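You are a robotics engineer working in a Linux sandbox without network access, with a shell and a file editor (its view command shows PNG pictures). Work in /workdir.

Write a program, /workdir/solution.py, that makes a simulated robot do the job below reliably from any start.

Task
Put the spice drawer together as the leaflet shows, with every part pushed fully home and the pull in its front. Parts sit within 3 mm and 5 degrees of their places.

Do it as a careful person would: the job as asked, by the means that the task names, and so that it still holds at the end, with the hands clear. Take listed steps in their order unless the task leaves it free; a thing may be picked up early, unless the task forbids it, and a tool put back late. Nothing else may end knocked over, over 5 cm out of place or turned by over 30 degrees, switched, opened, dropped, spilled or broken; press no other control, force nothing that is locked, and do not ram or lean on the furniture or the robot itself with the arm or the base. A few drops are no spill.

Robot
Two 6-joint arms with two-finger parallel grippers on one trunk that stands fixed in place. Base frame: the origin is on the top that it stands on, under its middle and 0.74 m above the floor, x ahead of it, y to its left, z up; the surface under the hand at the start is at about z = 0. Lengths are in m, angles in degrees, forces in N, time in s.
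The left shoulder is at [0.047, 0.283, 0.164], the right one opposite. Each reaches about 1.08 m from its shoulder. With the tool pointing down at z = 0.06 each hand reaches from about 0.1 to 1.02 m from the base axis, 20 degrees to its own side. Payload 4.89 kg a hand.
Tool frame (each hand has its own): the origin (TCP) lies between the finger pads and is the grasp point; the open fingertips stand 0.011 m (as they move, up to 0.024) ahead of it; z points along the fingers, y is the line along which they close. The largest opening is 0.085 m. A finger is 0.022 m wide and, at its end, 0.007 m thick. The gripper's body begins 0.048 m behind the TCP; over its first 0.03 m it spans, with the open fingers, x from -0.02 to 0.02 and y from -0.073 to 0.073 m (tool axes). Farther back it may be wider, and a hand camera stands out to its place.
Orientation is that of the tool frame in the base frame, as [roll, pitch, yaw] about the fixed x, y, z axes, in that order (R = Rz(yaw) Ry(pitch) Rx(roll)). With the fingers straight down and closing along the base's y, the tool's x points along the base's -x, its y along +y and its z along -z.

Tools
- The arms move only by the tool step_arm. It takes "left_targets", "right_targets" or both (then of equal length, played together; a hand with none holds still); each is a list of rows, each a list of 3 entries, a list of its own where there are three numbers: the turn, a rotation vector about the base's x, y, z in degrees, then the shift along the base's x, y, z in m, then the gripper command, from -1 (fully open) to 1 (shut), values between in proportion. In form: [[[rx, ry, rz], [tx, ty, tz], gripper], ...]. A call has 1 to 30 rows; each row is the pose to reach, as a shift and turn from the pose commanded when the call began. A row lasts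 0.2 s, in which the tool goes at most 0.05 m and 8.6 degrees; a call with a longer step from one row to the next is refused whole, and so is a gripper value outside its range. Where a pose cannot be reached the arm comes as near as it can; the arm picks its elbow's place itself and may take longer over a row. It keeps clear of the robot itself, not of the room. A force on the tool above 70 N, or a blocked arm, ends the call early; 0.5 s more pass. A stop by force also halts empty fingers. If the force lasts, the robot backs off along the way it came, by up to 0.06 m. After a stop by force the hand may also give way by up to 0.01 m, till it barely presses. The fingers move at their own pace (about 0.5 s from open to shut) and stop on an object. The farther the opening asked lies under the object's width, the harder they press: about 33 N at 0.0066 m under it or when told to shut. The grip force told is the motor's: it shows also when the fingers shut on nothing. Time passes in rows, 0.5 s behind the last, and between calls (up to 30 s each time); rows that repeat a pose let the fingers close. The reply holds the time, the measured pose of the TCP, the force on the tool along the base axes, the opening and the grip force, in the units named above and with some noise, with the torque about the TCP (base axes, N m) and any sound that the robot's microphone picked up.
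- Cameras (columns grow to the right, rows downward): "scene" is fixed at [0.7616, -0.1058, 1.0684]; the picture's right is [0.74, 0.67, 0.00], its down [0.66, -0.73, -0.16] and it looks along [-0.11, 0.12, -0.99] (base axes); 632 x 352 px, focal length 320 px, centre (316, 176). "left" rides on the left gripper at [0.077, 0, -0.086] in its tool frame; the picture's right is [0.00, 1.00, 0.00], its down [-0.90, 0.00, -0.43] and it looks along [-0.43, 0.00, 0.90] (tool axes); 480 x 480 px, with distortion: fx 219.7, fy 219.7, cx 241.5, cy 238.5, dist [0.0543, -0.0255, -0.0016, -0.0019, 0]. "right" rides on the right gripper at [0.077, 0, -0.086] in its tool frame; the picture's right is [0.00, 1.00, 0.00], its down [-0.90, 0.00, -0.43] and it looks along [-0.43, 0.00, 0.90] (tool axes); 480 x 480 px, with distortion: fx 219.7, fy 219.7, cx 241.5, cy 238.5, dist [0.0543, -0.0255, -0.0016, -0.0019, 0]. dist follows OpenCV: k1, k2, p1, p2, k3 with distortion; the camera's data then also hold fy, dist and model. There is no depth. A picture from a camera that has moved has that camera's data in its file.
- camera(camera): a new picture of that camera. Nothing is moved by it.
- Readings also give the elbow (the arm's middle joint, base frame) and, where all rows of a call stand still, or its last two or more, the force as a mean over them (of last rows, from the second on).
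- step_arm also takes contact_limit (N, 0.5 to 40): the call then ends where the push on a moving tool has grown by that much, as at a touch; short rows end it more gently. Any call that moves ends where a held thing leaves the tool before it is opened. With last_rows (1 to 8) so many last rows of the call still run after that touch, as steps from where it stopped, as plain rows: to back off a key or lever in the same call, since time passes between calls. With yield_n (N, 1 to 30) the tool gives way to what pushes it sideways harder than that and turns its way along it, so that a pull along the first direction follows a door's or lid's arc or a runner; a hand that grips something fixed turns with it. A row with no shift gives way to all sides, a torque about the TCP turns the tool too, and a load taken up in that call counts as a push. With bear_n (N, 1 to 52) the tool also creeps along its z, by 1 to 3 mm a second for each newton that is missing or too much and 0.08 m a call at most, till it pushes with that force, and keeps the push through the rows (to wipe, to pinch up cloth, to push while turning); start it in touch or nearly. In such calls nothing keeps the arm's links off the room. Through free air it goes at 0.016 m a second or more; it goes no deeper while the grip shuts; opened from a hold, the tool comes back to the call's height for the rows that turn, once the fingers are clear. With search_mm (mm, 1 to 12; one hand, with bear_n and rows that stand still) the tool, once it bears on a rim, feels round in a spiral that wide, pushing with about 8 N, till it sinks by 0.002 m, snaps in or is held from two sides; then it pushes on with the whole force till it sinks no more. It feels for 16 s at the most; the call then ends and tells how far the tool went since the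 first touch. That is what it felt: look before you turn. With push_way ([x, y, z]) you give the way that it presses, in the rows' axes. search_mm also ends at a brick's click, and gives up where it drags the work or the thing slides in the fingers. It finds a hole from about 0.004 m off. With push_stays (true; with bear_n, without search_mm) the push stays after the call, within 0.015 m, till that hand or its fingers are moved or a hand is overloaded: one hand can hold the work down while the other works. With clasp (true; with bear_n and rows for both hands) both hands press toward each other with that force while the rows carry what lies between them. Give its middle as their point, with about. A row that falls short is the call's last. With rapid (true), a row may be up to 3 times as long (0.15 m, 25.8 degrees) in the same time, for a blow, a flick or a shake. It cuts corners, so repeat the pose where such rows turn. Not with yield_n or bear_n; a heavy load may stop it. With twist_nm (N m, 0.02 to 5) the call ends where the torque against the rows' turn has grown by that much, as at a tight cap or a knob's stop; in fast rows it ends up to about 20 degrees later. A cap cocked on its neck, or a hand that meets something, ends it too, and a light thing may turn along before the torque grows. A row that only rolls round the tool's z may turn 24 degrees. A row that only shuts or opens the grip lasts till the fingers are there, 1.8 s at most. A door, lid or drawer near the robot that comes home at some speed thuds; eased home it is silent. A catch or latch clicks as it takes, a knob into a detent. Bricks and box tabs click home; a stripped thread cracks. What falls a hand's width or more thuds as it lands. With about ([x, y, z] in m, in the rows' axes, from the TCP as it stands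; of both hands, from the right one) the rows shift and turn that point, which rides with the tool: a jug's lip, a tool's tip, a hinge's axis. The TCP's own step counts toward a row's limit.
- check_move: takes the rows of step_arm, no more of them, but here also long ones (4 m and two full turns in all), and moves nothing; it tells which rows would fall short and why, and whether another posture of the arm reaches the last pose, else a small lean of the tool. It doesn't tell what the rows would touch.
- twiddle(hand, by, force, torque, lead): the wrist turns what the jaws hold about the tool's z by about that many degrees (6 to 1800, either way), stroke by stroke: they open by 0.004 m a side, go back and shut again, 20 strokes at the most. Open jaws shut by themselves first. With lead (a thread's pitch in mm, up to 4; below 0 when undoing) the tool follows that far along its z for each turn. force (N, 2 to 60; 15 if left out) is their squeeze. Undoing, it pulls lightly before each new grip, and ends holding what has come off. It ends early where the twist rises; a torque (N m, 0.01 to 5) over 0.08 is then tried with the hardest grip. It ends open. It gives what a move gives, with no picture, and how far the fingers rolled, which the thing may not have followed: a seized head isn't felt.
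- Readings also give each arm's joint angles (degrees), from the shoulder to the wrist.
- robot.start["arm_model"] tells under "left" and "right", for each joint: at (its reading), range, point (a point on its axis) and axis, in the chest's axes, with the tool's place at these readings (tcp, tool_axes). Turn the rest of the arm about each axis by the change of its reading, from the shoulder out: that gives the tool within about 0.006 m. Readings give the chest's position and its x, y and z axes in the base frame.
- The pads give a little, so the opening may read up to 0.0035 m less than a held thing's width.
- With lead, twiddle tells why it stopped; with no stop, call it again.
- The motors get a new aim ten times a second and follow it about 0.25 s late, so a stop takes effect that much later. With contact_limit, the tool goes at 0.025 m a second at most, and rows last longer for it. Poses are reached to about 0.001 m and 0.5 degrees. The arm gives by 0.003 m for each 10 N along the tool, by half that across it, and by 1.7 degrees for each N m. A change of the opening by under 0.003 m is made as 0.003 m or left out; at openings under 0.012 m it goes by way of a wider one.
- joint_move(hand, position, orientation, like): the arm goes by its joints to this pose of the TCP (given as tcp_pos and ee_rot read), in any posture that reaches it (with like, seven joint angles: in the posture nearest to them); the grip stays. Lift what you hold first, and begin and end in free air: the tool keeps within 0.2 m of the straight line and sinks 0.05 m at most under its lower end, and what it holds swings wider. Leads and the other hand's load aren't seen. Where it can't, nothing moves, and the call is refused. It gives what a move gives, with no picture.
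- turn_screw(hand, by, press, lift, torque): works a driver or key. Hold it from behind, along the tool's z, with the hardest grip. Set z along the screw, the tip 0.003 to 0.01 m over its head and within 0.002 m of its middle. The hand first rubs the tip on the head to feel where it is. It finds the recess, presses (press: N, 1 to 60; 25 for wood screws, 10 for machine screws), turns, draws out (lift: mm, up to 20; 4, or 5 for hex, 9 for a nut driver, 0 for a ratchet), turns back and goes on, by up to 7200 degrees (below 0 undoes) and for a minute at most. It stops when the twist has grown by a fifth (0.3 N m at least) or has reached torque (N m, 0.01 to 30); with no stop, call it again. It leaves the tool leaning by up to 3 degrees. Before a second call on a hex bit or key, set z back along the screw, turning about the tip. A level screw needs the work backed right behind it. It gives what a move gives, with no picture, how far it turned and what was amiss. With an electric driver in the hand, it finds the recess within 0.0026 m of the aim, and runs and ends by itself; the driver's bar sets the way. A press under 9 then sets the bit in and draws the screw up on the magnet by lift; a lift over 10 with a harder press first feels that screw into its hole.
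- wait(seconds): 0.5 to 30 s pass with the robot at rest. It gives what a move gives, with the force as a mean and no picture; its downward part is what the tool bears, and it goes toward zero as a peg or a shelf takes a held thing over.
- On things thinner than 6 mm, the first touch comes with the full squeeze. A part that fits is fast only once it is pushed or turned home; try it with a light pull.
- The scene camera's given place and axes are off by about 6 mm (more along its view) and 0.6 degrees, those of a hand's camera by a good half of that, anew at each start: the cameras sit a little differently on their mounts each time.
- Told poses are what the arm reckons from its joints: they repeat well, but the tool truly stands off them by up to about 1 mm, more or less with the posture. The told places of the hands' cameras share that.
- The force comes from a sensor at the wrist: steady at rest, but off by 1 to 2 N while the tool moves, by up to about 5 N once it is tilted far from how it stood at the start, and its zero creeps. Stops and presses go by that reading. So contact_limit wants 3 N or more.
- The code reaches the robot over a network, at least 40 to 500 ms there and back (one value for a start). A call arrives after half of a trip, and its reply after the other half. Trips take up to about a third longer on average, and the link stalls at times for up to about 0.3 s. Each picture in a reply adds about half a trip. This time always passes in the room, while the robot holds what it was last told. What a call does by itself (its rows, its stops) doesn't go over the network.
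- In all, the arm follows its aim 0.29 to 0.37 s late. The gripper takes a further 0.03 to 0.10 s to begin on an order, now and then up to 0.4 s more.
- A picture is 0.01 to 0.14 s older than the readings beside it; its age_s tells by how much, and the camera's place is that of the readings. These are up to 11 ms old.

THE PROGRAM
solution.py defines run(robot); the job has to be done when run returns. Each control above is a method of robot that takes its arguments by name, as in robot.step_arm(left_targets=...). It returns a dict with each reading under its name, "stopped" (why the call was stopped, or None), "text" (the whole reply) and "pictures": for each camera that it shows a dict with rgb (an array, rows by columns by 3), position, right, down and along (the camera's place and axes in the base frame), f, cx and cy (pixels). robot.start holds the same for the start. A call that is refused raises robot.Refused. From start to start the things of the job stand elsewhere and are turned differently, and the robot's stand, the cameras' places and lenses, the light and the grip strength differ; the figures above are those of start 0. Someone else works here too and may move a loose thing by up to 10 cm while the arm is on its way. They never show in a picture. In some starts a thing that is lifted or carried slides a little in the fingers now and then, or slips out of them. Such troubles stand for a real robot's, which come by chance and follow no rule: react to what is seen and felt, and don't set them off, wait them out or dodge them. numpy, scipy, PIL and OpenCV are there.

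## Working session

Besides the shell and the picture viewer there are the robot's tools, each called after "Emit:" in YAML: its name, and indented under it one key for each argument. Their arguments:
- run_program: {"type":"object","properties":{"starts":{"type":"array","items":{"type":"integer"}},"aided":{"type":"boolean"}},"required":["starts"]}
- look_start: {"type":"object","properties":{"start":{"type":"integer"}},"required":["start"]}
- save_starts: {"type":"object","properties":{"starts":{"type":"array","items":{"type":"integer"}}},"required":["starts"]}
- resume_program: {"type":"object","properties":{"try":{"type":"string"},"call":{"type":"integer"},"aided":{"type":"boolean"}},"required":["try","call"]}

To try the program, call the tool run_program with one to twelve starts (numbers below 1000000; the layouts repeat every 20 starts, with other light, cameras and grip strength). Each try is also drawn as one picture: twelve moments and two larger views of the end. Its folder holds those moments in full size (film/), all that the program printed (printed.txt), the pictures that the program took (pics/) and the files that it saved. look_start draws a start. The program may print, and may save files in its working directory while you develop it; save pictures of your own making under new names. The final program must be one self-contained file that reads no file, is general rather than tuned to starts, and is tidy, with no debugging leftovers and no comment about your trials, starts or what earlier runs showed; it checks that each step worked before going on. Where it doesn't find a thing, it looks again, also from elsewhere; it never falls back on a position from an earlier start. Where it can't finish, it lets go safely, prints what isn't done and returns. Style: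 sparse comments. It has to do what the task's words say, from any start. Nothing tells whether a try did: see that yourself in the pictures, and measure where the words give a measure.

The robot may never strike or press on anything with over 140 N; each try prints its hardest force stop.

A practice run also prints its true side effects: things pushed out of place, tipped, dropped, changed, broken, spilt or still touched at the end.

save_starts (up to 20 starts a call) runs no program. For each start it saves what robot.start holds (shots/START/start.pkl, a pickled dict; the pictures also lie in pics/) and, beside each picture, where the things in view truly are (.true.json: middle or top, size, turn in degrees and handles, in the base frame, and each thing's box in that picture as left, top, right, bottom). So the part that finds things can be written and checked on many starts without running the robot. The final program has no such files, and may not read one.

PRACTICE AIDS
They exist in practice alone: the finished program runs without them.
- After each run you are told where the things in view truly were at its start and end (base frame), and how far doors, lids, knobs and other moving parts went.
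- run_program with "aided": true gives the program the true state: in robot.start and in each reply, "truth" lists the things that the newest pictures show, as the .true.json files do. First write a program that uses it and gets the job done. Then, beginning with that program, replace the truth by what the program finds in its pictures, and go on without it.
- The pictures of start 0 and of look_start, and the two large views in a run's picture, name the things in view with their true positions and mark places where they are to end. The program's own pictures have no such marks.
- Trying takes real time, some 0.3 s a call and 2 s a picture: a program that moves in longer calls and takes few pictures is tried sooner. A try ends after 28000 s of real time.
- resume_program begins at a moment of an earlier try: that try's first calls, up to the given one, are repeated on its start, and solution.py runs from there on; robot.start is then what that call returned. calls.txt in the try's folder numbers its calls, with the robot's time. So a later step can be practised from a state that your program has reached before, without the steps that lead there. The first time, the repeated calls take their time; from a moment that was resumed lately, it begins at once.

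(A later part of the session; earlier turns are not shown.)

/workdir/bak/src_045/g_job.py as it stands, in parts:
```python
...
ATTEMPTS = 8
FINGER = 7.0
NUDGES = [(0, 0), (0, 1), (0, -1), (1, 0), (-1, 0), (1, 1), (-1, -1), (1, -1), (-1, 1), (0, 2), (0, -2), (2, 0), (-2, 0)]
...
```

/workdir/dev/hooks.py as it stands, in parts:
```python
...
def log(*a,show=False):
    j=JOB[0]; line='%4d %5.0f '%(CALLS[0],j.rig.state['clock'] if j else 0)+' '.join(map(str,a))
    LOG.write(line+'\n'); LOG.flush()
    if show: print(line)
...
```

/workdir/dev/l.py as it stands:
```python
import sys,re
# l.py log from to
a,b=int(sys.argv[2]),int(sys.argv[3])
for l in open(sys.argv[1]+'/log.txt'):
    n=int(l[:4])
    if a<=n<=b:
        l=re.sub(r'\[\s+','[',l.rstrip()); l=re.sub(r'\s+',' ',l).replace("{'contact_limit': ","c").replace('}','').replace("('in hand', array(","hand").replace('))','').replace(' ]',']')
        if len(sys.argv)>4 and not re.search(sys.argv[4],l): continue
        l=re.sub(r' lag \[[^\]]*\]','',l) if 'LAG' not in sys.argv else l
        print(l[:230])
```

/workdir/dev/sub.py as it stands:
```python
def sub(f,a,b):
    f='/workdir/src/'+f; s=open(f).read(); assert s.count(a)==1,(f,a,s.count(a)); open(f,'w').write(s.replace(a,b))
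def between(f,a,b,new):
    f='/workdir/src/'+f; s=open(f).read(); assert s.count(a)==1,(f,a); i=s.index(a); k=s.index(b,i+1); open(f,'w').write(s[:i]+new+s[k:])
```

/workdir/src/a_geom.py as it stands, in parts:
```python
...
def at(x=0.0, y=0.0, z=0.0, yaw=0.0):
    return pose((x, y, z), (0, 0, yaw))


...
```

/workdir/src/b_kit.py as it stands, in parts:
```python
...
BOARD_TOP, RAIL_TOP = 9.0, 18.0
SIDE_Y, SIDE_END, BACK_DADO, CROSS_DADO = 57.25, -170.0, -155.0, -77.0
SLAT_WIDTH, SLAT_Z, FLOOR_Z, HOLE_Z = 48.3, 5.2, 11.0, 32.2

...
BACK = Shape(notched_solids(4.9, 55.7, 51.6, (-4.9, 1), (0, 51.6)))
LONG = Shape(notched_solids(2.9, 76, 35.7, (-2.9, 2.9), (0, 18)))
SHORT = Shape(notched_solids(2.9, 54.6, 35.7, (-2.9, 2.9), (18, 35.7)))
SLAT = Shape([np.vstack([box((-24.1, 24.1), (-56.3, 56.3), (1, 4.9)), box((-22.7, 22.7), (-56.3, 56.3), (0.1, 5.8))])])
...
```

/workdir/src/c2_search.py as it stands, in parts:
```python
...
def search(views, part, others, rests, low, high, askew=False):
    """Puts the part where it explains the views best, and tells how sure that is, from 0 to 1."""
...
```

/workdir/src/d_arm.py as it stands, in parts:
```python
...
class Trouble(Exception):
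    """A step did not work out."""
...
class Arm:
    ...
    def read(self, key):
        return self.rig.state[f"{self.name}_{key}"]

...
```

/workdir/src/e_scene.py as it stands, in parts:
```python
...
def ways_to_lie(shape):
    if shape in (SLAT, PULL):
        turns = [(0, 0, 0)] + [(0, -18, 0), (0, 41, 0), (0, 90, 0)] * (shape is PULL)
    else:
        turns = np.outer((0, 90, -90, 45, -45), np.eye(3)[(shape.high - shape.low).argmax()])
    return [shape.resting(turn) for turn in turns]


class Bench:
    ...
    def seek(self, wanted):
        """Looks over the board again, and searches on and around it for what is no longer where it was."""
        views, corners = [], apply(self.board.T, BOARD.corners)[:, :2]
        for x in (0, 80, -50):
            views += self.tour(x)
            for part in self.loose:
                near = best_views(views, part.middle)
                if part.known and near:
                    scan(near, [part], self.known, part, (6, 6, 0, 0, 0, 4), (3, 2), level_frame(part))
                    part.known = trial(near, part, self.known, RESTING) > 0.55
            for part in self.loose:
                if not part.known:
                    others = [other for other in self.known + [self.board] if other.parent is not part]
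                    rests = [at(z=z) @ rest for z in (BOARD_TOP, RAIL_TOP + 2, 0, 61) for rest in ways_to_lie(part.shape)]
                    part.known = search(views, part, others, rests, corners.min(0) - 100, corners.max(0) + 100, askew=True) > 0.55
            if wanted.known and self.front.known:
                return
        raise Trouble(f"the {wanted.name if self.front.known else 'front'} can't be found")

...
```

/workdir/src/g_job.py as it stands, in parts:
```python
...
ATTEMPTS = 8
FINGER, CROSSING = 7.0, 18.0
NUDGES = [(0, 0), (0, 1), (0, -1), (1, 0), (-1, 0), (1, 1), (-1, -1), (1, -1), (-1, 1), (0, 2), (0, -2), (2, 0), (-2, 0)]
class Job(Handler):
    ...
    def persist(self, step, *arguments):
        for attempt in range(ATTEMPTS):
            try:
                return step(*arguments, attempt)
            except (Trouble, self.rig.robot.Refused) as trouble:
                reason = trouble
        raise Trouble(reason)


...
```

View /workdir/v/a.png

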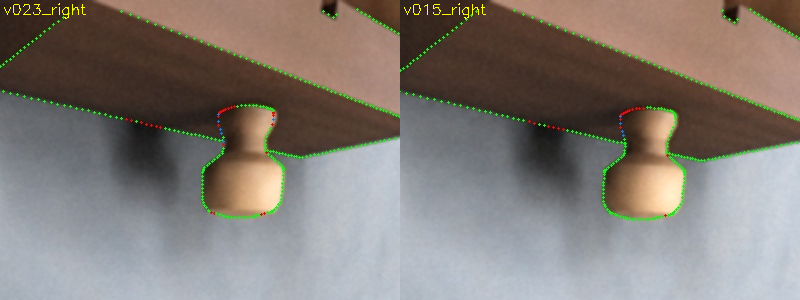

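View /workdir/runs/049_start136/film.png

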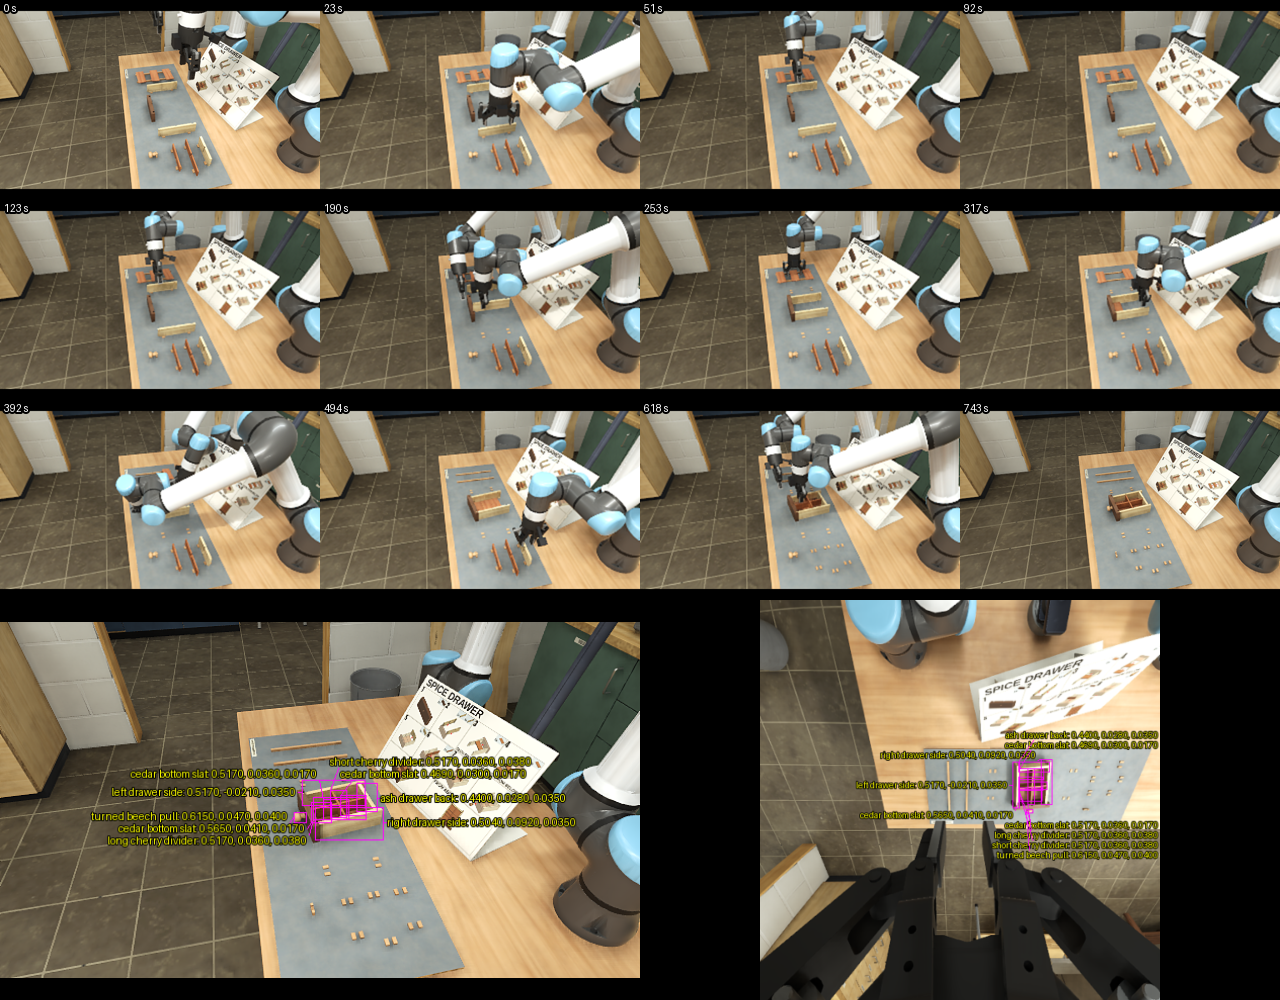

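```bash
cd /workdir; python3 - <<'E'
import re,glob
import numpy as np
for r in sorted(glob.glob('runs/049*'))+sorted(glob.glob('runs/04[3-5]*'))+sorted(glob.glob('runs/038*')):
    try: L=open(r+'/log.txt').read().split('\n')
    except: continue
    cur=None; out={}; pair={}
    for l in L:
        if 'INSTALL' in l: cur=l.split('INSTALL')[1].split()[0]
        m=re.search(r'  (right|left) side \[(.*)\]',l)
        if m and cur in('long','short','pull','finish'):
            v=list(map(float,m.group(2).split())); s=1 if m.group(1)=='right' else -1
            pair[s]=s*(v[1]-155*np.radians(v[5]))
            if s==-1 and abs(v[0])<5: out.setdefault(cur,[]).append(pair[1]+pair[-1])
    print(r[5:],' '.join('%s %.1f'%(k,max(v)) for k,v in out.items()))
E
```

```text
049_start127 long 0.8 short 1.6 pull 1.8 finish 1.0
049_start128 long 0.7 short 0.9 pull 1.0 finish 0.7
049_start131 long 0.7 short 1.1 pull 1.2 finish 0.9
049_start133 long 0.9 short 1.7 pull 2.1 finish 1.1
049_start134 long 0.7 short 0.9 pull 0.8 finish 0.4
049_start135 long 0.8 short 1.1 pull 1.4 finish 0.7
049_start136 long 0.1 short 1.7 pull 1.6 finish 1.1
049_start137 long 2.1 short 2.6 pull 0.8 finish 0.4
043_start105 long 0.8 short 3.3 pull 2.8
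043_start107 long 0.5 short 0.8
043_start108 
043_start109 long 0.2 short 5.0 pull 5.9
044_start109 long 0.7 short 17.8
044_start110 long 1.3 short 17.6
045_start109 long 1.0 short 2.7
045_start61 long 0.7 short 3.1
045_start84 long 1.5 short 1.9
038_start104 long 2.2 short 2.4 pull 2.9 finish 2.1
038_start86 long 1.0 short 2.0 pull 1.8 finish 1.8
038_start87 long 0.9 short 1.8 pull 2.0 finish 1.6
038_start92 long 0.3 short 0.5 pull 0.7 finish 0.4
```

```bash
cd /workdir; python3 - <<'E'
exec(open('dev/sub.py').read())
sub('g_job.py',"FINGER, CROSSING = 7.0, 18.0","FINGER = 7.0")
sub('b_kit.py',"SLAT_WIDTH, SLAT_Z, FLOOR_Z, HOLE_Z = 48.3, 5.2, 11.0, 32.2","SLAT_WIDTH, SLAT_Z, FLOOR_Z, CROSSING, HOLE_Z = 48.3, 5.2, 11.0, 18.0, 32.2")
sub('b_kit.py',"(-2.9, 2.9), (0, 18))","(-2.9, 2.9), (0, CROSSING))")
sub('b_kit.py',"(-2.9, 2.9), (18, 35.7))","(-2.9, 2.9), (CROSSING, 35.7))")
sub('e_scene.py',"""for rest in ways_to_lie(part.shape)]
""","""for rest in ways_to_lie(part.shape)]
                    rests += [at(z=BOARD_TOP + FLOOR_Z + CROSSING)] * (part is self.short)
""")
sub('g_job.py',"except (Trouble, self.rig.robot.Refused) as trouble:","except (Trouble, self.rig.robot.Refused, ValueError) as trouble:")
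E
sed -i 's/p=1.0/p=0.22/' dev/e12.py; python3 - <<'E'
s=open('/workdir/dev/hooks.py').read()
if 'def _persist' not in s:
    s+='''def _persist(self,step,*arguments):
    for attempt in range(ATTEMPTS):
        try: return step(*arguments,attempt)
        except (Trouble,self.rig.robot.Refused,ValueError) as trouble:
            reason=trouble
            if not isinstance(trouble,Trouble): log('EXCEPTION',traceback.format_exc()[-700:].replace('\\n',' | '),show=True)
    raise Trouble(reason)
Job.persist=_persist
'''
open('/workdir/dev/hooks.py','w').write(s)
E
dev/mk.sh e12
```

```text
(no output)
```

Emit:
run_program:
  starts: [138,139,140,141,142,143,144,145,146,149,150,152]
  aided: true

```text
start 138: the program ran to its end; ended at 2181 s after 673 calls; force stops 0; side effects: none; picture: runs/055_start138/film.png
truly, at the start (base frame, m): left drawer side middle [0.521, -0.115, 0.035], turned 90.0 degrees; right drawer side middle [0.521, 0.205, 0.035], turned 90.0 degrees; cedar bottom slat middle [0.455, -0.255, 0.021], turned 93.0 degrees; cedar bottom slat middle [0.54, -0.255, 0.021], turned 88.0 degrees; cedar bottom slat middle [0.625, -0.255, 0.021], turned 92.0 degrees; ash drawer back middle [0.44, 0.335, 0.035], turned 90.0 degrees; long cherry divider middle [0.5, 0.345, 0.027], turned 90.0 degrees; short cherry divider middle [0.56, 0.335, 0.027], turned 90.0 degrees; turned beech pull middle [0.649, 0.301, 0.022], turned 90.0 degrees; walnut drawer front middle [0.614, 0.045, 0.038], turned 90.0 degrees; spice drawer kit board middle [0.55, 0.045, 0.011], turned 90.0 degrees; spice drawer leaflet middle [0.207, -0.016, 0.133], turned 86.0 degrees
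truly, at the end (base frame, m): left drawer side middle [0.532, -0.011, 0.035], turned 90.0 degrees; right drawer side middle [0.533, 0.103, 0.035], turned 90.0 degrees; cedar bottom slat middle [0.491, 0.046, 0.017], turned 90.0 degrees; cedar bottom slat middle [0.587, 0.045, 0.017], turned 90.0 degrees; cedar bottom slat middle [0.539, 0.045, 0.017], turned 90.0 degrees; ash drawer back middle [0.461, 0.046, 0.035], turned 89.0 degrees; long cherry divider middle [0.539, 0.046, 0.038], turned 0.0 degrees; short cherry divider middle [0.539, 0.046, 0.038], turned 90.0 degrees; turned beech pull middle [0.682, 0.154, 0.019], turned 106.0 degrees
  31    98 TROUBLE the right side slipped out of the fingers
 242   593 TROUBLE the short divider slipped out of the fingers
 306   762 TROUBLE the pull slipped out of the fingers
 334   870 TROUBLE the pull lay so that it could not be taken
 392  1056 TROUBLE the pull can't be found
 446  1267 TROUBLE the pull can't be found
 509  1539 TROUBLE the pull is no longer where it was
 563  1724 TROUBLE the pull can't be found
 617  1935 TROUBLE the pull can't be found
 671  2147 TROUBLE the pull can't be found

start 139: the program ran to its end; ended at 843 s after 350 calls; force stops 0; side effects: none; picture: runs/055_start139/film.png
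truly, at the start (base frame, m): left drawer side middle [0.521, -0.265, 0.035], turned 90.0 degrees; right drawer side middle [0.521, 0.055, 0.035], turned 90.0 degrees; cedar bottom slat middle [0.455, -0.405, 0.021], turned 93.0 degrees; cedar bottom slat middle [0.54, -0.405, 0.021], turned 88.0 degrees; cedar bottom slat middle [0.625, -0.405, 0.021], turned 92.0 degrees; ash drawer back middle [0.44, 0.185, 0.035], turned 90.0 degrees; long cherry divider middle [0.5, 0.195, 0.027], turned 90.0 degrees; short cherry divider middle [0.56, 0.185, 0.027], turned 90.0 degrees; turned beech pull middle [0.649, 0.151, 0.022], turned 90.0 degrees; walnut drawer front middle [0.614, -0.105, 0.038], turned 90.0 degrees; spice drawer kit board middle [0.55, -0.105, 0.011], turned 90.0 degrees; spice drawer leaflet middle [0.204, -0.042, 0.133], turned 77.0 degrees
truly, at the end (base frame, m): left drawer side middle [0.527, -0.163, 0.035], turned 91.0 degrees; right drawer side middle [0.525, -0.049, 0.035], turned 91.0 degrees; cedar bottom slat middle [0.533, -0.106, 0.017], turned -89.0 degrees; cedar bottom slat middle [0.581, -0.105, 0.017], turned -89.0 degrees; cedar bottom slat middle [0.485, -0.107, 0.017], turned 91.0 degrees; ash drawer back middle [0.455, -0.108, 0.035], turned 91.0 degrees; long cherry divider middle [0.533, -0.106, 0.038], turned -179.0 degrees; short cherry divider middle [0.532, -0.106, 0.038], turned 91.0 degrees; turned beech pull middle [0.631, -0.104, 0.04], turned 92.0 degrees
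  31    96 TROUBLE the right side slipped out of the fingers
 172   455 TROUBLE the third slat slipped out of the fingers
done [0.08 0.55]

start 140: the program ran to its end; ended at 936 s after 344 calls; force stops 0; side effects: none; picture: runs/055_start140/film.png
truly, at the start (base frame, m): left drawer side middle [0.521, -0.115, 0.035], turned 90.0 degrees; right drawer side middle [0.521, 0.205, 0.035], turned 90.0 degrees; cedar bottom slat middle [0.455, -0.255, 0.021], turned 93.0 degrees; cedar bottom slat middle [0.54, -0.255, 0.021], turned 88.0 degrees; cedar bottom slat middle [0.625, -0.255, 0.021], turned 92.0 degrees; ash drawer back middle [0.44, 0.335, 0.035], turned 90.0 degrees; long cherry divider middle [0.5, 0.345, 0.027], turned 90.0 degrees; short cherry divider middle [0.56, 0.335, 0.027], turned 90.0 degrees; turned beech pull middle [0.649, 0.301, 0.022], turned 90.0 degrees; walnut drawer front middle [0.614, 0.045, 0.038], turned 90.0 degrees; spice drawer kit board middle [0.55, 0.045, 0.011], turned 90.0 degrees; spice drawer leaflet middle [0.231, 0.133, 0.133], turned 81.0 degrees
truly, at the end (base frame, m): left drawer side middle [0.527, -0.012, 0.035], turned 90.0 degrees; right drawer side middle [0.527, 0.103, 0.035], turned 90.0 degrees; cedar bottom slat middle [0.533, 0.045, 0.017], turned 90.0 degrees; cedar bottom slat middle [0.581, 0.046, 0.017], turned 90.0 degrees; cedar bottom slat middle [0.485, 0.046, 0.017], turned -90.0 degrees; ash drawer back middle [0.456, 0.045, 0.035], turned 90.0 degrees; long cherry divider middle [0.533, 0.045, 0.038], turned 0.0 degrees; short cherry divider middle [0.533, 0.045, 0.038], turned -90.0 degrees; turned beech pull middle [0.632, 0.045, 0.04], turned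 90.0 degrees
  52   149 TROUBLE the left side slipped out of the fingers
 177   496 TROUBLE the third slat slipped out of the fingers
done [0.76 0.51]

start 141: the program ran to its end; ended at 1077 s after 452 calls; force stops 0; side effects: none; picture: runs/055_start141/film.png
truly, at the start (base frame, m): left drawer side middle [0.521, -0.115, 0.035], turned 90.0 degrees; right drawer side middle [0.521, 0.205, 0.035], turned 90.0 degrees; cedar bottom slat middle [0.455, -0.255, 0.021], turned 93.0 degrees; cedar bottom slat middle [0.54, -0.255, 0.021], turned 88.0 degrees; cedar bottom slat middle [0.625, -0.255, 0.021], turned 92.0 degrees; ash drawer back middle [0.44, 0.335, 0.035], turned 90.0 degrees; long cherry divider middle [0.5, 0.345, 0.027], turned 90.0 degrees; short cherry divider middle [0.56, 0.335, 0.027], turned 90.0 degrees; turned beech pull middle [0.649, 0.301, 0.022], turned 90.0 degrees; walnut drawer front middle [0.614, 0.045, 0.038], turned 90.0 degrees; spice drawer kit board middle [0.55, 0.045, 0.011], turned 90.0 degrees
truly, at the end (base frame, m): left drawer side middle [0.529, -0.012, 0.035], turned 90.0 degrees; right drawer side middle [0.529, 0.103, 0.035], turned 90.0 degrees; cedar bottom slat middle [0.535, 0.045, 0.017], turned -90.0 degrees; cedar bottom slat middle [0.583, 0.046, 0.017], turned 90.0 degrees; cedar bottom slat middle [0.487, 0.046, 0.017], turned 90.0 degrees; ash drawer back middle [0.458, 0.045, 0.035], turned 90.0 degrees; long cherry divider middle [0.535, 0.045, 0.038], turned 0.0 degrees; short cherry divider middle [0.535, 0.045, 0.038], turned -90.0 degrees; turned beech pull middle [0.634, 0.046, 0.04], turned 92.0 degrees
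  31    96 TROUBLE the right side slipped out of the fingers
 140   341 TROUBLE the second slat slipped out of the fingers
 202   492 TROUBLE the third slat slipped out of the fingers
 232   593 TROUBLE the fingers did not close on the third slat
 336   818 TROUBLE the short divider has slid in the fingers
 340   831 TROUBLE the short divider slipped out of the fingers
done [0.42 0.32]

start 142: the program ran to its end; ended at 928 s after 308 calls; force stops 0; side effects: none; picture: runs/055_start142/film.png
truly, at the start (base frame, m): left drawer side middle [0.521, -0.165, 0.035], turned 90.0 degrees; right drawer side middle [0.521, 0.155, 0.035], turned 90.0 degrees; cedar bottom slat middle [0.455, -0.305, 0.021], turned 93.0 degrees; cedar bottom slat middle [0.54, -0.305, 0.021], turned 88.0 degrees; cedar bottom slat middle [0.625, -0.305, 0.021], turned 92.0 degrees; ash drawer back middle [0.44, 0.285, 0.035], turned 90.0 degrees; long cherry divider middle [0.5, 0.295, 0.027], turned 90.0 degrees; short cherry divider middle [0.56, 0.285, 0.027], turned 90.0 degrees; turned beech pull middle [0.649, 0.251, 0.022], turned 90.0 degrees; walnut drawer front middle [0.614, -0.005, 0.038], turned 90.0 degrees; spice drawer kit board middle [0.55, -0.005, 0.011], turned 90.0 degrees; spice drawer leaflet middle [0.203, -0.023, 0.133], turned 90.0 degrees
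truly, at the end (base frame, m): left drawer side middle [0.526, -0.062, 0.035], turned 90.0 degrees; right drawer side middle [0.525, 0.052, 0.035], turned 90.0 degrees; cedar bottom slat middle [0.455, -0.305, 0.021], turned 93.0 degrees; cedar bottom slat middle [0.52, -0.243, 0.019], turned 126.0 degrees; cedar bottom slat middle [0.625, -0.305, 0.021], turned 92.0 degrees; ash drawer back middle [0.44, 0.285, 0.035], turned 90.0 degrees; long cherry divider middle [0.5, 0.295, 0.027], turned 90.0 degrees; short cherry divider middle [0.56, 0.285, 0.027], turned 90.0 degrees; turned beech pull middle [0.649, 0.251, 0.022], turned 94.0 degrees
  84   196 TROUBLE the first slat slipped out of the fingers
 112   294 TROUBLE the first slat lay so that it could not be taken
 144   395 TROUBLE the first slat lay so that it could not be taken
 176   500 TROUBLE the first slat lay so that it could not be taken
 208   605 TROUBLE the first slat lay so that it could not be taken
 240   710 TROUBLE the first slat lay so that it could not be taken
 272   814 TROUBLE the first slat lay so that it could not be taken
 304   921 TROUBLE the first slat lay so that it could not be taken

start 143: the program ran to its end; ended at 704 s after 299 calls; force stops 0; side effects: none; picture: runs/055_start143/film.png
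truly, at the start (base frame, m): left drawer side middle [0.521, -0.115, 0.035], turned 90.0 degrees; right drawer side middle [0.521, 0.205, 0.035], turned 90.0 degrees; cedar bottom slat middle [0.455, -0.255, 0.021], turned 93.0 degrees; cedar bottom slat middle [0.54, -0.255, 0.021], turned 88.0 degrees; cedar bottom slat middle [0.625, -0.255, 0.021], turned 92.0 degrees; ash drawer back middle [0.44, 0.335, 0.035], turned 90.0 degrees; long cherry divider middle [0.5, 0.345, 0.027], turned 90.0 degrees; short cherry divider middle [0.56, 0.335, 0.027], turned 90.0 degrees; turned beech pull middle [0.649, 0.301, 0.022], turned 90.0 degrees; walnut drawer front middle [0.614, 0.045, 0.038], turned 90.0 degrees; spice drawer kit board middle [0.55, 0.045, 0.011], turned 90.0 degrees; spice drawer leaflet middle [0.217, 0.027, 0.133], turned 76.0 degrees
truly, at the end (base frame, m): left drawer side middle [0.526, -0.012, 0.035], turned 88.0 degrees; right drawer side middle [0.531, 0.103, 0.035], turned 88.0 degrees; cedar bottom slat middle [0.535, 0.046, 0.017], turned 88.0 degrees; cedar bottom slat middle [0.583, 0.044, 0.017], turned 88.0 degrees; cedar bottom slat middle [0.487, 0.048, 0.017], turned 88.0 degrees; ash drawer back middle [0.457, 0.048, 0.035], turned 88.0 degrees; long cherry divider middle [0.535, 0.045, 0.038], turned -2.0 degrees; short cherry divider middle [0.535, 0.045, 0.038], turned -92.0 degrees; turned beech pull middle [0.633, 0.042, 0.04], turned 89.0 degrees
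done [-0.04  1.07]

start 144: the program ran to its end; ended at 2489 s after 1239 calls; force stops 0; side effects: none; picture: runs/055_start144/film.png
truly, at the start (base frame, m): left drawer side middle [0.521, -0.215, 0.035], turned 90.0 degrees; right drawer side middle [0.521, 0.105, 0.035], turned 90.0 degrees; cedar bottom slat middle [0.455, -0.355, 0.021], turned 93.0 degrees; cedar bottom slat middle [0.54, -0.355, 0.021], turned 88.0 degrees; cedar bottom slat middle [0.625, -0.355, 0.021], turned 92.0 degrees; ash drawer back middle [0.44, 0.235, 0.035], turned 90.0 degrees; long cherry divider middle [0.5, 0.245, 0.027], turned 90.0 degrees; short cherry divider middle [0.56, 0.235, 0.027], turned 90.0 degrees; turned beech pull middle [0.649, 0.201, 0.022], turned 90.0 degrees; walnut drawer front middle [0.614, -0.055, 0.038], turned 90.0 degrees; spice drawer kit board middle [0.55, -0.055, 0.011], turned 90.0 degrees
truly, at the end (base frame, m): left drawer side middle [0.534, -0.113, 0.035], turned 91.0 degrees; right drawer side middle [0.533, 0.002, 0.035], turned 90.0 degrees; cedar bottom slat middle [0.54, -0.056, 0.017], turned -90.0 degrees; cedar bottom slat middle [0.588, -0.056, 0.017], turned -90.0 degrees; cedar bottom slat middle [0.492, -0.056, 0.017], turned -90.0 degrees; ash drawer back middle [0.463, -0.056, 0.035], turned 90.0 degrees; long cherry divider middle [0.5, 0.246, 0.027], turned 90.0 degrees; short cherry divider middle [0.56, 0.235, 0.027], turned 90.0 degrees; turned beech pull middle [0.649, 0.201, 0.022], turned 94.0 degrees
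  73   174 TROUBLE the first slat slipped out of the fingers
 139   333 TROUBLE the second slat slipped out of the fingers
 165   424 TROUBLE the second slat is no longer where it was
 276   698 TROUBLE the back slipped out of the fingers
 304   800 TROUBLE the back lay so that it could not be taken
 405  1014 TROUBLE the long divider is no longer where it was
 563  1309 TROUBLE the long divider does not go in
 724  1569 TROUBLE the long divider does not go in
 833  1756 TROUBLE the long divider has slid in the fingers
 951  1952 TROUBLE the long divider has slid in the fingers
1007  2066 TROUBLE the long divider has slid in the fingers
1053  2167 TROUBLE the long divider has slid in the fingers
1225  2462 TROUBLE the long divider does not go in

start 145: the program ran to its end; ended at 2231 s after 736 calls; force stops 0; side effects: none; picture: runs/055_start145/film.png
truly, at the start (base frame, m): left drawer side middle [0.471, -0.215, 0.035], turned 90.0 degrees; right drawer side middle [0.471, 0.105, 0.035], turned 90.0 degrees; cedar bottom slat middle [0.405, -0.355, 0.021], turned 93.0 degrees; cedar bottom slat middle [0.49, -0.355, 0.021], turned 88.0 degrees; cedar bottom slat middle [0.575, -0.355, 0.021], turned 92.0 degrees; ash drawer back middle [0.39, 0.235, 0.035], turned 90.0 degrees; long cherry divider middle [0.45, 0.245, 0.027], turned 90.0 degrees; short cherry divider middle [0.51, 0.235, 0.027], turned 90.0 degrees; turned beech pull middle [0.599, 0.201, 0.022], turned 90.0 degrees; walnut drawer front middle [0.564, -0.055, 0.038], turned 90.0 degrees; spice drawer kit board middle [0.5, -0.055, 0.011], turned 90.0 degrees; spice drawer leaflet middle [0.188, 0.008, 0.133], turned 87.0 degrees
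truly, at the end (base frame, m): left drawer side middle [0.486, -0.124, 0.035], turned 98.0 degrees; right drawer side middle [0.471, -0.011, 0.035], turned 98.0 degrees; cedar bottom slat middle [0.485, -0.067, 0.017], turned -82.0 degrees; cedar bottom slat middle [0.533, -0.06, 0.017], turned -82.0 degrees; cedar bottom slat middle [0.437, -0.073, 0.017], turned 98.0 degrees; ash drawer back middle [0.408, -0.077, 0.035], turned 98.0 degrees; long cherry divider middle [0.485, -0.066, 0.038], turned 8.0 degrees; short cherry divider middle [0.485, -0.066, 0.038], turned 98.0 degrees; turned beech pull middle [0.546, 0.143, 0.019], turned -42.0 degrees
 170   383 TROUBLE the third slat slipped out of the fingers
 298   661 TROUBLE the long divider slipped out of the fingers
 384   874 TROUBLE the pull slipped out of the fingers
 438  1054 TROUBLE the pull can't be found
 492  1263 TROUBLE the pull can't be found
 518  1388 TROUBLE the pull is no longer where it was
 572  1569 TROUBLE the pull can't be found
 626  1778 TROUBLE the pull can't be found
 680  1987 TROUBLE the pull can't be found
 734  2197 TROUBLE the pull can't be found

start 146: the program ran to its end; ended at 1066 s after 419 calls; force stops 0; side effects: none; picture: runs/055_start146/film.png
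truly, at the start (base frame, m): left drawer side middle [0.52, -0.137, 0.035], turned 135.0 degrees; right drawer side middle [0.294, 0.089, 0.035], turned 135.0 degrees; cedar bottom slat middle [0.573, -0.283, 0.021], turned 138.0 degrees; cedar bottom slat middle [0.633, -0.223, 0.021], turned 133.0 degrees; cedar bottom slat middle [0.693, -0.163, 0.021], turned 137.0 degrees; ash drawer back middle [0.145, 0.124, 0.035], turned 135.0 degrees; long cherry divider middle [0.18, 0.173, 0.027], turned 135.0 degrees; short cherry divider middle [0.23, 0.209, 0.027], turned 135.0 degrees; turned beech pull middle [0.317, 0.248, 0.022], turned 135.0 degrees; walnut drawer front middle [0.473, 0.042, 0.038], turned 135.0 degrees; spice drawer kit board middle [0.428, -0.004, 0.011], turned 135.0 degrees; spice drawer leaflet middle [0.207, -0.239, 0.133], turned 126.0 degrees
truly, at the end (base frame, m): left drawer side middle [0.452, -0.062, 0.035], turned 134.0 degrees; right drawer side middle [0.374, 0.021, 0.035], turned 133.0 degrees; cedar bottom slat middle [0.418, -0.016, 0.017], turned -47.0 degrees; cedar bottom slat middle [0.452, 0.017, 0.017], turned -47.0 degrees; cedar bottom slat middle [0.383, -0.049, 0.017], turned 133.0 degrees; ash drawer back middle [0.362, -0.069, 0.035], turned 133.0 degrees; long cherry divider middle [0.418, -0.016, 0.038], turned -136.0 degrees; short cherry divider middle [0.418, -0.016, 0.038], turned -47.0 degrees; turned beech pull middle [0.49, 0.052, 0.04], turned 132.0 degrees
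  63   166 TROUBLE the left side slipped out of the fingers
 198   509 TROUBLE the third slat slipped out of the fingers
 315   796 TROUBLE the short divider slipped out of the fingers
done [0.18 0.48]

start 149: the program ran to its end; ended at 1100 s after 447 calls; force stops 0; side effects: none; picture: runs/055_start149/film.png
truly, at the start (base frame, m): left drawer side middle [0.521, -0.115, 0.035], turned 90.0 degrees; right drawer side middle [0.521, 0.205, 0.035], turned 90.0 degrees; cedar bottom slat middle [0.455, -0.255, 0.021], turned 93.0 degrees; cedar bottom slat middle [0.54, -0.255, 0.021], turned 88.0 degrees; cedar bottom slat middle [0.625, -0.255, 0.021], turned 92.0 degrees; ash drawer back middle [0.44, 0.335, 0.035], turned 90.0 degrees; long cherry divider middle [0.5, 0.345, 0.027], turned 90.0 degrees; short cherry divider middle [0.56, 0.335, 0.027], turned 90.0 degrees; turned beech pull middle [0.649, 0.301, 0.022], turned 90.0 degrees; walnut drawer front middle [0.614, 0.045, 0.038], turned 90.0 degrees; spice drawer kit board middle [0.55, 0.045, 0.011], turned 90.0 degrees; spice drawer leaflet middle [0.217, 0.072, 0.133], turned 79.0 degrees
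truly, at the end (base frame, m): left drawer side middle [0.533, -0.011, 0.035], turned 89.0 degrees; right drawer side middle [0.537, 0.104, 0.035], turned 88.0 degrees; cedar bottom slat middle [0.494, 0.047, 0.017], turned 88.0 degrees; cedar bottom slat middle [0.59, 0.045, 0.017], turned 88.0 degrees; cedar bottom slat middle [0.542, 0.046, 0.017], turned 88.0 degrees; ash drawer back middle [0.373, 0.189, 0.012], turned 90.0 degrees; long cherry divider middle [0.5, 0.345, 0.027], turned 90.0 degrees; short cherry divider middle [0.56, 0.335, 0.027], turned 90.0 degrees; turned beech pull middle [0.649, 0.301, 0.022], turned 94.0 degrees
  63   152 TROUBLE the left side slipped out of the fingers
 231   556 TROUBLE the back slipped out of the fingers
 259   652 TROUBLE the fingers met something beside the back
 291   725 TROUBLE the fingers met something beside the back
 325   803 TROUBLE the fingers did not close on the back
 355   876 TROUBLE the fingers did not close on the back
 385   948 TROUBLE the fingers did not close on the back
 415  1022 TROUBLE the fingers did not close on the back
 445  1095 TROUBLE the fingers did not close on the back

start 150: the program ran to its end; ended at 1719 s after 494 calls; force stops 0; side effects: none; picture: runs/055_start150/film.png
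truly, at the start (base frame, m): left drawer side middle [0.521, -0.115, 0.035], turned 90.0 degrees; right drawer side middle [0.521, 0.205, 0.035], turned 90.0 degrees; cedar bottom slat middle [0.455, -0.255, 0.021], turned 93.0 degrees; cedar bottom slat middle [0.54, -0.255, 0.021], turned 88.0 degrees; cedar bottom slat middle [0.625, -0.255, 0.021], turned 92.0 degrees; ash drawer back middle [0.44, 0.335, 0.035], turned 90.0 degrees; long cherry divider middle [0.5, 0.345, 0.027], turned 90.0 degrees; short cherry divider middle [0.56, 0.335, 0.027], turned 90.0 degrees; turned beech pull middle [0.649, 0.301, 0.022], turned 90.0 degrees; walnut drawer front middle [0.614, 0.045, 0.038], turned 90.0 degrees; spice drawer kit board middle [0.55, 0.045, 0.011], turned 90.0 degrees; spice drawer leaflet middle [0.229, 0.118, 0.133], turned 98.0 degrees
truly, at the end (base frame, m): left drawer side middle [0.526, -0.011, 0.035], turned 90.0 degrees; right drawer side middle [0.526, 0.102, 0.035], turned 90.0 degrees; cedar bottom slat middle [0.455, -0.255, 0.021], turned 93.0 degrees; cedar bottom slat middle [0.448, -0.048, 0.043], turned 91.0 degrees; cedar bottom slat middle [0.625, -0.255, 0.021], turned 92.0 degrees; ash drawer back middle [0.44, 0.335, 0.035], turned 90.0 degrees; long cherry divider middle [0.5, 0.345, 0.027], turned 90.0 degrees; short cherry divider middle [0.56, 0.335, 0.027], turned 90.0 degrees; turned beech pull middle [0.649, 0.301, 0.022], turned 92.0 degrees
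  31    99 TROUBLE the right side slipped out of the fingers
 114   292 TROUBLE the first slat slipped out of the fingers
 168   465 TROUBLE the first slat can't be found
 222   666 TROUBLE the first slat can't be found
 276   869 TROUBLE the first slat can't be found
 330  1072 TROUBLE the first slat can't be found
 384  1277 TROUBLE the first slat can't be found
 438  1479 TROUBLE the first slat can't be found
 492  1684 TROUBLE the first slat can't be found

start 152: the program ran to its end; ended at 1939 s after 993 calls; force stops 0; side effects: none; picture: runs/055_start152/film.png
truly, at the start (base frame, m): left drawer side middle [0.471, -0.115, 0.035], turned 90.0 degrees; right drawer side middle [0.471, 0.205, 0.035], turned 90.0 degrees; cedar bottom slat middle [0.405, -0.255, 0.021], turned 93.0 degrees; cedar bottom slat middle [0.49, -0.255, 0.021], turned 88.0 degrees; cedar bottom slat middle [0.575, -0.255, 0.021], turned 92.0 degrees; ash drawer back middle [0.39, 0.335, 0.035], turned 90.0 degrees; long cherry divider middle [0.45, 0.345, 0.027], turned 90.0 degrees; short cherry divider middle [0.51, 0.335, 0.027], turned 90.0 degrees; turned beech pull middle [0.599, 0.301, 0.022], turned 90.0 degrees; spice drawer leaflet middle [0.182, 0.109, 0.133], turned 96.0 degrees; spice drawer kit board middle [0.5, 0.045, 0.011], turned 90.0 degrees; walnut drawer front middle [0.564, 0.045, 0.038], turned 90.0 degrees
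truly, at the end (base frame, m): left drawer side middle [0.486, -0.002, 0.035], turned 93.0 degrees; right drawer side middle [0.48, 0.112, 0.035], turned 93.0 degrees; cedar bottom slat middle [0.537, 0.058, 0.017], turned 93.0 degrees; cedar bottom slat middle [0.489, 0.056, 0.017], turned 93.0 degrees; cedar bottom slat middle [0.441, 0.054, 0.017], turned 93.0 degrees; ash drawer back middle [0.411, 0.052, 0.035], turned 93.0 degrees; long cherry divider middle [0.45, 0.348, 0.027], turned 90.0 degrees; short cherry divider middle [0.51, 0.335, 0.027], turned 90.0 degrees; turned beech pull middle [0.599, 0.301, 0.022], turned 94.0 degrees
  51   127 TROUBLE the left side slipped out of the fingers
 194   463 TROUBLE the back slipped out of the fingers
 319   716 TROUBLE the long divider has slid in the fingers
 399   864 TROUBLE the long divider has slid in the fingers
 567  1134 TROUBLE the long divider has slid in the fingers
 617  1238 TROUBLE the long divider has slid in the fingers
 698  1414 TROUBLE the long divider has slid in the fingers
 831  1635 TROUBLE the long divider has slid in the fingers
 919  1795 TROUBLE the long divider has slid in the fingers
 975  1907 TROUBLE the long divider has slid in the fingers
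```

```bash
cd /workdir; for s in 144 152; do echo == $s; python3 dev/l.py runs/055_start$s 190 420 "FORCED|TROUBLE|search|CHOOSE back|SHOVE|TRUE ash" | cut -c1-140 | grep -v slat | head -16; done
```

```text
== 144
 264 676 CHOOSE back left [0. 0. 40. 127.28 127.28 -0.] 10 24 False strain 0
 275 694 TRUE ash drawer back [440. 235. 51.] yaw 90.0 tilt 0
 275 695 FORCED DROP back row 3 12 roll -1 [443. 197.75 150. -127.14 -127.42 -0.]
 276 695 TRUE ash drawer back [479. 233. 24.] yaw 90.0 tilt 65
 276 698 TROUBLE the back slipped out of the fingers
 294 738 search long divider 0.69 [-41.41 299.76 8.5 12.24 1.18 179.5] mid [511.04 244.56 26.05]
 294 738 search back 0.83 [-94.62 288.44 13.6 0.19 65.57 0.08] mid [478.88 233. 24.12]
 299 781 SHOVE back
 304 796 TRUE ash drawer back [480. 272. 20.] yaw 90.0 tilt 76
 304 800 TROUBLE the back lay so that it could not be taken
 326 843 search long divider 0.66 [162.04 -398.34 -3.57 0.66 85.52 7.67] mid [728.99 -452.69 -2.18]
 326 843 search back 0.83 [-45.38 327.53 27.17 -0.04 -105.5 -0.11] mid [479.82 272.19 20.13]
 331 886 CHOOSE back left [18.49 -42.7 25.8 -69.28 -69.28 69.28] 51.6 24 True strain 0
 338 902 TRUE ash drawer back [479. 272. 36.] yaw 90.0 tilt 74
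 340 903 TRUE ash drawer back [565. 114. 289.] yaw 180.0 tilt 135
 350 929 TRUE ash drawer back [464. -56. 119.] yaw 90.0 tilt 180
== 152
 193 460 TRUE ash drawer back [390. 335. 51.] yaw 90.0 tilt 0
 193 461 FORCED DROP back row 4 12 roll 0 [394. 262.25 150. -127.28 127.28 0.]
 194 461 TRUE ash drawer back [365. 298. 18.] yaw 93.0 tilt 100
 194 463 TROUBLE the back slipped out of the fingers
 212 503 search back 0.87 [-160.3 252.4 13.38 -1.69 80.56 2.16] mid [364.94 297.95 17.59]
 217 546 CHOOSE back left [-17.66 -42.7 25.8 69.28 69.28 69.28] 51.6 24 True strain 0
 224 562 TRUE ash drawer back [365. 298. 35.] yaw 92.0 tilt 99
 227 563 TRUE ash drawer back [484. 37. 190.] yaw 60.0 tilt 134
 237 587 TRUE ash drawer back [410. 45. 119.] yaw 90.0 tilt 180
 241 595 TRUE ash drawer back [410. 45. 87.] yaw 90.0 tilt 179
 243 601 TRUE ash drawer back [410. 45. 35.] yaw 90.0 tilt 180
 319 716 TROUBLE the long divider has slid in the fingers
 399 864 TROUBLE the long divider has slid in the fingers
```

```bash
cd /workdir; for s in 138 145; do echo == $s; python3 dev/l.py runs/055_start$s 300 700 "FORCED|TROUBLE|search p|CHOOSE p|SHOVE|TRUE turned" | cut -c1-140 | grep -v "slat\|divider" | head -16; done;  for s in 142 149 150; do echo == $s; python3 dev/l.py runs/055_start$s 80 330 "FORCED|TROUBLE|search|CHOOSE (back)|SHOVE|TRUE (ash|cedar)" | cut -c1-140 | tail -n +$([ $s = 149 ] && echo 22 || echo 1) | head -12; done
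```

```text
== 138
 305 757 TRUE turned beech pull [649. 301. 37.] yaw 94.0 tilt 90
 305 758 FORCED DROP pull row 6 10 roll 0 [675.14 155.71 150. 2.58 -179.98 0.]
 306 758 TRUE turned beech pull [664. 123. 28.] yaw -143.0 tilt 174
 306 762 TROUBLE the pull slipped out of the fingers
 324 803 search pull 0.69 [112.67 77.69 29.25 108.8 28.21 -122.14] mid [662.15 123.25 29.03]
 329 847 SHOVE pull
 334 867 TRUE turned beech pull [682. 154. 19.] yaw 106.0 tilt 72
 334 870 TROUBLE the pull lay so that it could not be taken
 356 915 search pull 0.45 [128.66 102.35 28.23 -7.03 89.78 7.01] mid [678.14 147.91 28.]
 374 986 search pull 0.43 [122.82 101.52 20.33 112.02 4.33 -108.72] mid [672.3 147.08 20.1]
 392 1056 search pull 0.43 [122.82 101.52 20.33 112.02 4.33 -108.72] mid [672.3 147.08 20.1]
 392 1056 TROUBLE the pull can't be found
 410 1126 search pull 0.49 [32.17 -33.26 30.66 -0.25 -18.02 -0.87] mid [581.66 12.29 30.46]
 428 1196 search pull 0.41 [127.43 100.45 27.99 56.9 -7.89 132.79] mid [676.91 146.01 27.76]
 446 1267 search pull 0.41 [127.43 100.45 27.99 56.9 -7.89 132.79] mid [676.91 146.01 27.76]
 446 1267 TROUBLE the pull can't be found
== 145
 374 852 CHOOSE pull left [13. 0. 16.23 -0. 180. 0.] 26 24 False strain 0
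 383 870 TRUE turned beech pull [599. 201. 38.] yaw 94.0 tilt 90
 383 871 FORCED DROP pull row 4 10 roll 0 [617.86 131.14 150. -8.64 179.79 -0.]
 384 871 TRUE turned beech pull [547. 143. 19.] yaw -42.0 tilt 72
 384 874 TROUBLE the pull slipped out of the fingers
 402 914 search pull 0.42 [41.44 190. 28.21 120.33 13.93 -120.23] mid [541.1 135.39 28.02]
 420 984 search pull 0.52 [-235.99 -34.42 71.35 20.38 -9.47 128.92] mid [263.7 -89.01 71.42]
 438 1054 search pull 0.42 [42.36 189.8 28.19 -10.42 89.5 10.44] mid [542.01 135.19 27.99]
 438 1054 TROUBLE the pull can't be found
 456 1124 search pull 0.40 [42.38 190.47 28.2 120.97 12.79 -120.86] mid [542.03 135.86 28.01]
 474 1194 search pull 0.41 [43.5 190.19 28.2 122.56 9.83 -122.46] mid [543.16 135.58 28.]
 492 1263 search pull 0.42 [43.62 188.57 19.19 118.22 17.61 -118.11] mid [543.27 133.96 18.99]
 492 1263 TROUBLE the pull can't be found
 510 1333 search pull 0.55 [-250.88 -34.25 69.5 -5.75 -26.73 31.8] mid [248.8 -88.83 69.57]
 515 1376 SHOVE pull
 518 1388 TROUBLE the pull is no longer where it was
== 142
 83 191 TRUE cedar bottom slat [540. -305. 36.] yaw 88.0 tilt 0
 83 193 FORCED DROP first slat row 7 27 roll 0 [511.67 -243.08 150. -81.54 -160.47 0.]
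 84 193 TRUE cedar bottom slat [516. -249. 19.] yaw 126.0 tilt 7
 84 196 TROUBLE the first slat slipped out of the fingers
 102 236 search first slat 0.71 [-34.15 -245.24 17.34 3.24 -7.44 -144.18] mid [515.8 -250.16 20.24]
 107 273 SHOVE first slat
 112 294 TROUBLE the first slat lay so that it could not be taken
 134 340 search first slat 0.78 [-34.24 -243.66 17.05 2.95 -7.48 -144.19] mid [515.72 -248.58 19.95]
 139 375 SHOVE first slat
 144 395 TROUBLE the first slat lay so that it could not be taken
 166 441 search first slat 0.78 [-33.49 -242.87 17.04 3.01 -7.25 -144.25] mid [516.47 -247.8 19.94]
 171 480 SHOVE first slat
== 149
 187 462 TRUE cedar bottom slat [411. 44. 133.] yaw 90.0 tilt 0
 198 491 TRUE cedar bottom slat [460. 45. 17.] yaw 89.0 tilt 1
 218 526 TRUE cedar bottom slat [478. 48. 17.] yaw 88.0 tilt 0
 218 526 TRUE cedar bottom slat [541. 46. 17.] yaw 87.0 tilt 0
 219 529 TRUE cedar bottom slat [497. 47. 17.] yaw 88.0 tilt 0
 219 529 TRUE cedar bottom slat [592. 45. 17.] yaw 88.0 tilt 0
 222 534 CHOOSE back left [0. 0. 40. 127.28 127.28 -0.] 10 24 False strain 0
 230 550 TRUE ash drawer back [440. 335. 51.] yaw 90.0 tilt 0
 230 552 FORCED DROP back row 7 12 roll 1 [455.62 155.25 150. -128.16 -126.08 -0.35]
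 231 552 TRUE ash drawer back [374. 188. 12.] yaw 89.0 tilt 107
 231 556 TROUBLE the back slipped out of the fingers
 249 596 search back 0.88 [-152.08 142.06 18.37 -0.74 -106.04 -0.77] mid [374.17 187.16 10.99]
== 150
 113 287 TRUE cedar bottom slat [540. -255. 37.] yaw 88.0 tilt 0
 113 288 FORCED DROP first slat row 9 12 roll 0 [434.22 -19.89 150. -126.78 127.77 -0.]
 114 288 TRUE cedar bottom slat [448. -48. 43.] yaw 91.0 tilt 34
 114 292 TROUBLE the first slat slipped out of the fingers
 132 333 search first slat 0.48 [175.04 129.93 60.67 -0.03 -0.03 -179.94] mid [726.08 174.79 63.88]
 150 393 search first slat 0.43 [79.14 -303.47 8.91 -0.03 0.05 2.07] mid [629.18 -258.34 11.85]
 168 465 search first slat 0.47 [-1.77 -37.9 61.8 10.46 9.46 -89.51] mid [548.84 6.75 64.71]
 168 465 TROUBLE the first slat can't be found
 186 536 search first slat 0.48 [214.13 -234.95 8.57 -0.1 3.45 -177.97] mid [764.34 -190.27 11.66]
 204 594 search first slat 0.44 [79.21 -303.35 8.92 -0.03 0.05 2.06] mid [629.25 -258.22 11.86]
 222 666 search first slat 0.52 [-0.78 -35.83 60.59 3.63 2.92 -90.08] mid [549.84 9.25 63.57]
 222 666 TROUBLE the first slat can't be found
```

```bash
cd /workdir; python3 dev/l.py runs/055_start142 107 113 | cut -c1-200; python3 dev/l.py runs/055_start149 254 326 "CHOOSE|TROUBLE|c6|back \[| w 5| w 6| w [0-9]\." | grep -v "^ *[0-9]* [0-9]* r " | cut -c1-170 | head -20; ls runs/055_start142/*.jpg | sed -n '22,30p' | xargs -n1 basename | tr '\n' ' '; python3 dev/l.py runs/055_start149 254 326 "look.* back [0-9./]*$" | cut -c1-60
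```

```text
 107 273 look 25 front 0.93/521 | right side 0.84/779 | left side 0.87/776
 107 273 front [65.33 0.17 8.96 -0.06 -0.05 0.03]
 107 273 right side [-0.92 0.04 0.02 0.05 -0.01 -0.11]
 107 273 left side [-0.71 -0.1 0.01 -0.09 0. -0.22]
 107 273 SHOVE first slat
 108 280 r 16 at [329.6 -240.1 639.9] F [0.4 -0.4 0.1] M [0.07 0.09 -0.02] w 0.0
 109 284 l 16 at [515.7 -250.2 107.7] F [-0.1 0.1 0.3] M [-0.01 0.01 0.04] w 0.0
 110 284 look 26 first slat 0.73/140
 110 284 first slat [-32.52 -242.26 17.33 -5.75 -2.42 35.37]
 111 290 l 26 c4 at [517.2 -247.1 45.8] F [0.1 0. 0.7] M [0. 0.02 0.02] w 0.0 stopped in row 25 (left hand): the force on the tool changed by as much as was asked; the commanded pose now lies on the r
 112 294 l 13 {'bear_n': 5, 'contact_limit': 20 at [532.7 -189.2 34.6] F [0.1 -0.2 0.4] M [0.04 0.02 0.02] w 0.0
 112 294 TROUBLE the first slat lay so that it could not be taken
 112 294 SAVED s112
 112 294 INSTALL first slat 2
 113 295 l 3 at [532.9 -189.1 150.1] F [0.1 -0.2 -0.7] M [0.04 0.02 0.] w 0.0
 254 639 CHOOSE back right [28.42 -42.7 25.8 69.28 -69.28 -69.28] 51.6 24 True strain 2
 255 645 l 16 at [330.1 240. 639.6] F [-0.2 0.1 0.3] M [-0.01 -0.04 -0.04] w 0.0
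 257 650 back [-150.17 141.87 19.09 -0.84 -106.06 -0.6]
 259 652 TROUBLE the fingers met something beside the back
 263 660 l 1 at [330.2 240.3 639.4] F [0. 0.1 0.3] M [-0.02 -0.02 -0.04] w 0.0
 265 665 l 18 at [551. 295.3 175.] F [-0.4 -0.1 0.8] M [0.02 -0.08 0.] w 0.0
 267 669 l 17 at [541.1 295. 174.6] F [-0.1 -0.2 1.] M [0.04 -0.03 -0.02] w 0.0
 269 672 l 10 at [560.7 115.5 150.] F [-0.8 -0.6 -0.5] M [0.04 -0.09 0.05] w 0.0
 271 677 l 17 at [551. 175.1 175.1] F [0. -0.6 0.4] M [0.08 -0.05 -0.03] w 0.0
 273 681 l 15 at [330.2 239.6 639.6] F [0. -0.9 0.4] M [0.12 -0.01 -0.02] w 0.0
 283 707 l 19 at [581.6 146.7 118.9] F [-0.7 0. 0.2] M [0.01 -0.08 0.07] w 0.0
 286 712 CHOOSE back right [27.54 42.7 25.8 69.28 -69.28 -69.28] 51.6 24 True strain 6
 287 718 l 16 at [329.8 240.4 639.9] F [-0.1 -0.5 1.2] M [0.09 -0.03 -0.04] w 0.0
 289 722 back [-150.45 141.65 19.88 -0.81 -106.05 -0.73]
 291 725 TROUBLE the fingers met something beside the back
 295 733 l 1 at [330. 240.4 639.8] F [-0.1 -0.5 0.7] M [0.1 -0.04 -0.04] w 0.0
 297 738 l 18 at [551. 294.9 174.5] F [-0.2 -0.6 1.] M [0.08 -0.05 -0.01] w 0.0
 299 742 l 17 at [540.8 294.8 174.8] F [0.5 -0.4 1.4] M [0.06 0.06 -0.04] w 0.0
 301 745 l 10 at [560.9 114.8 150.] F [-0.8 -0.3 0.] M [0.05 -0.09 0.05] w 0.0
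 303 750 l 17 at [550.7 174.7 174.9] F [-0.1 -0.4 0.5] M [0.08 -0.06 -0.02] w 0.0
v046_left.jpg v055_left.jpg v055_right.jpg v056_left.jpg v065_left.jpg v065_right.jpg v066_left.jpg v075_left.jpg v075_right.jpg  257 650 look 56 back 0.93/236
 289 722 look 66 back 0.90/210
 321 795 look 76 back 0.93/236
```

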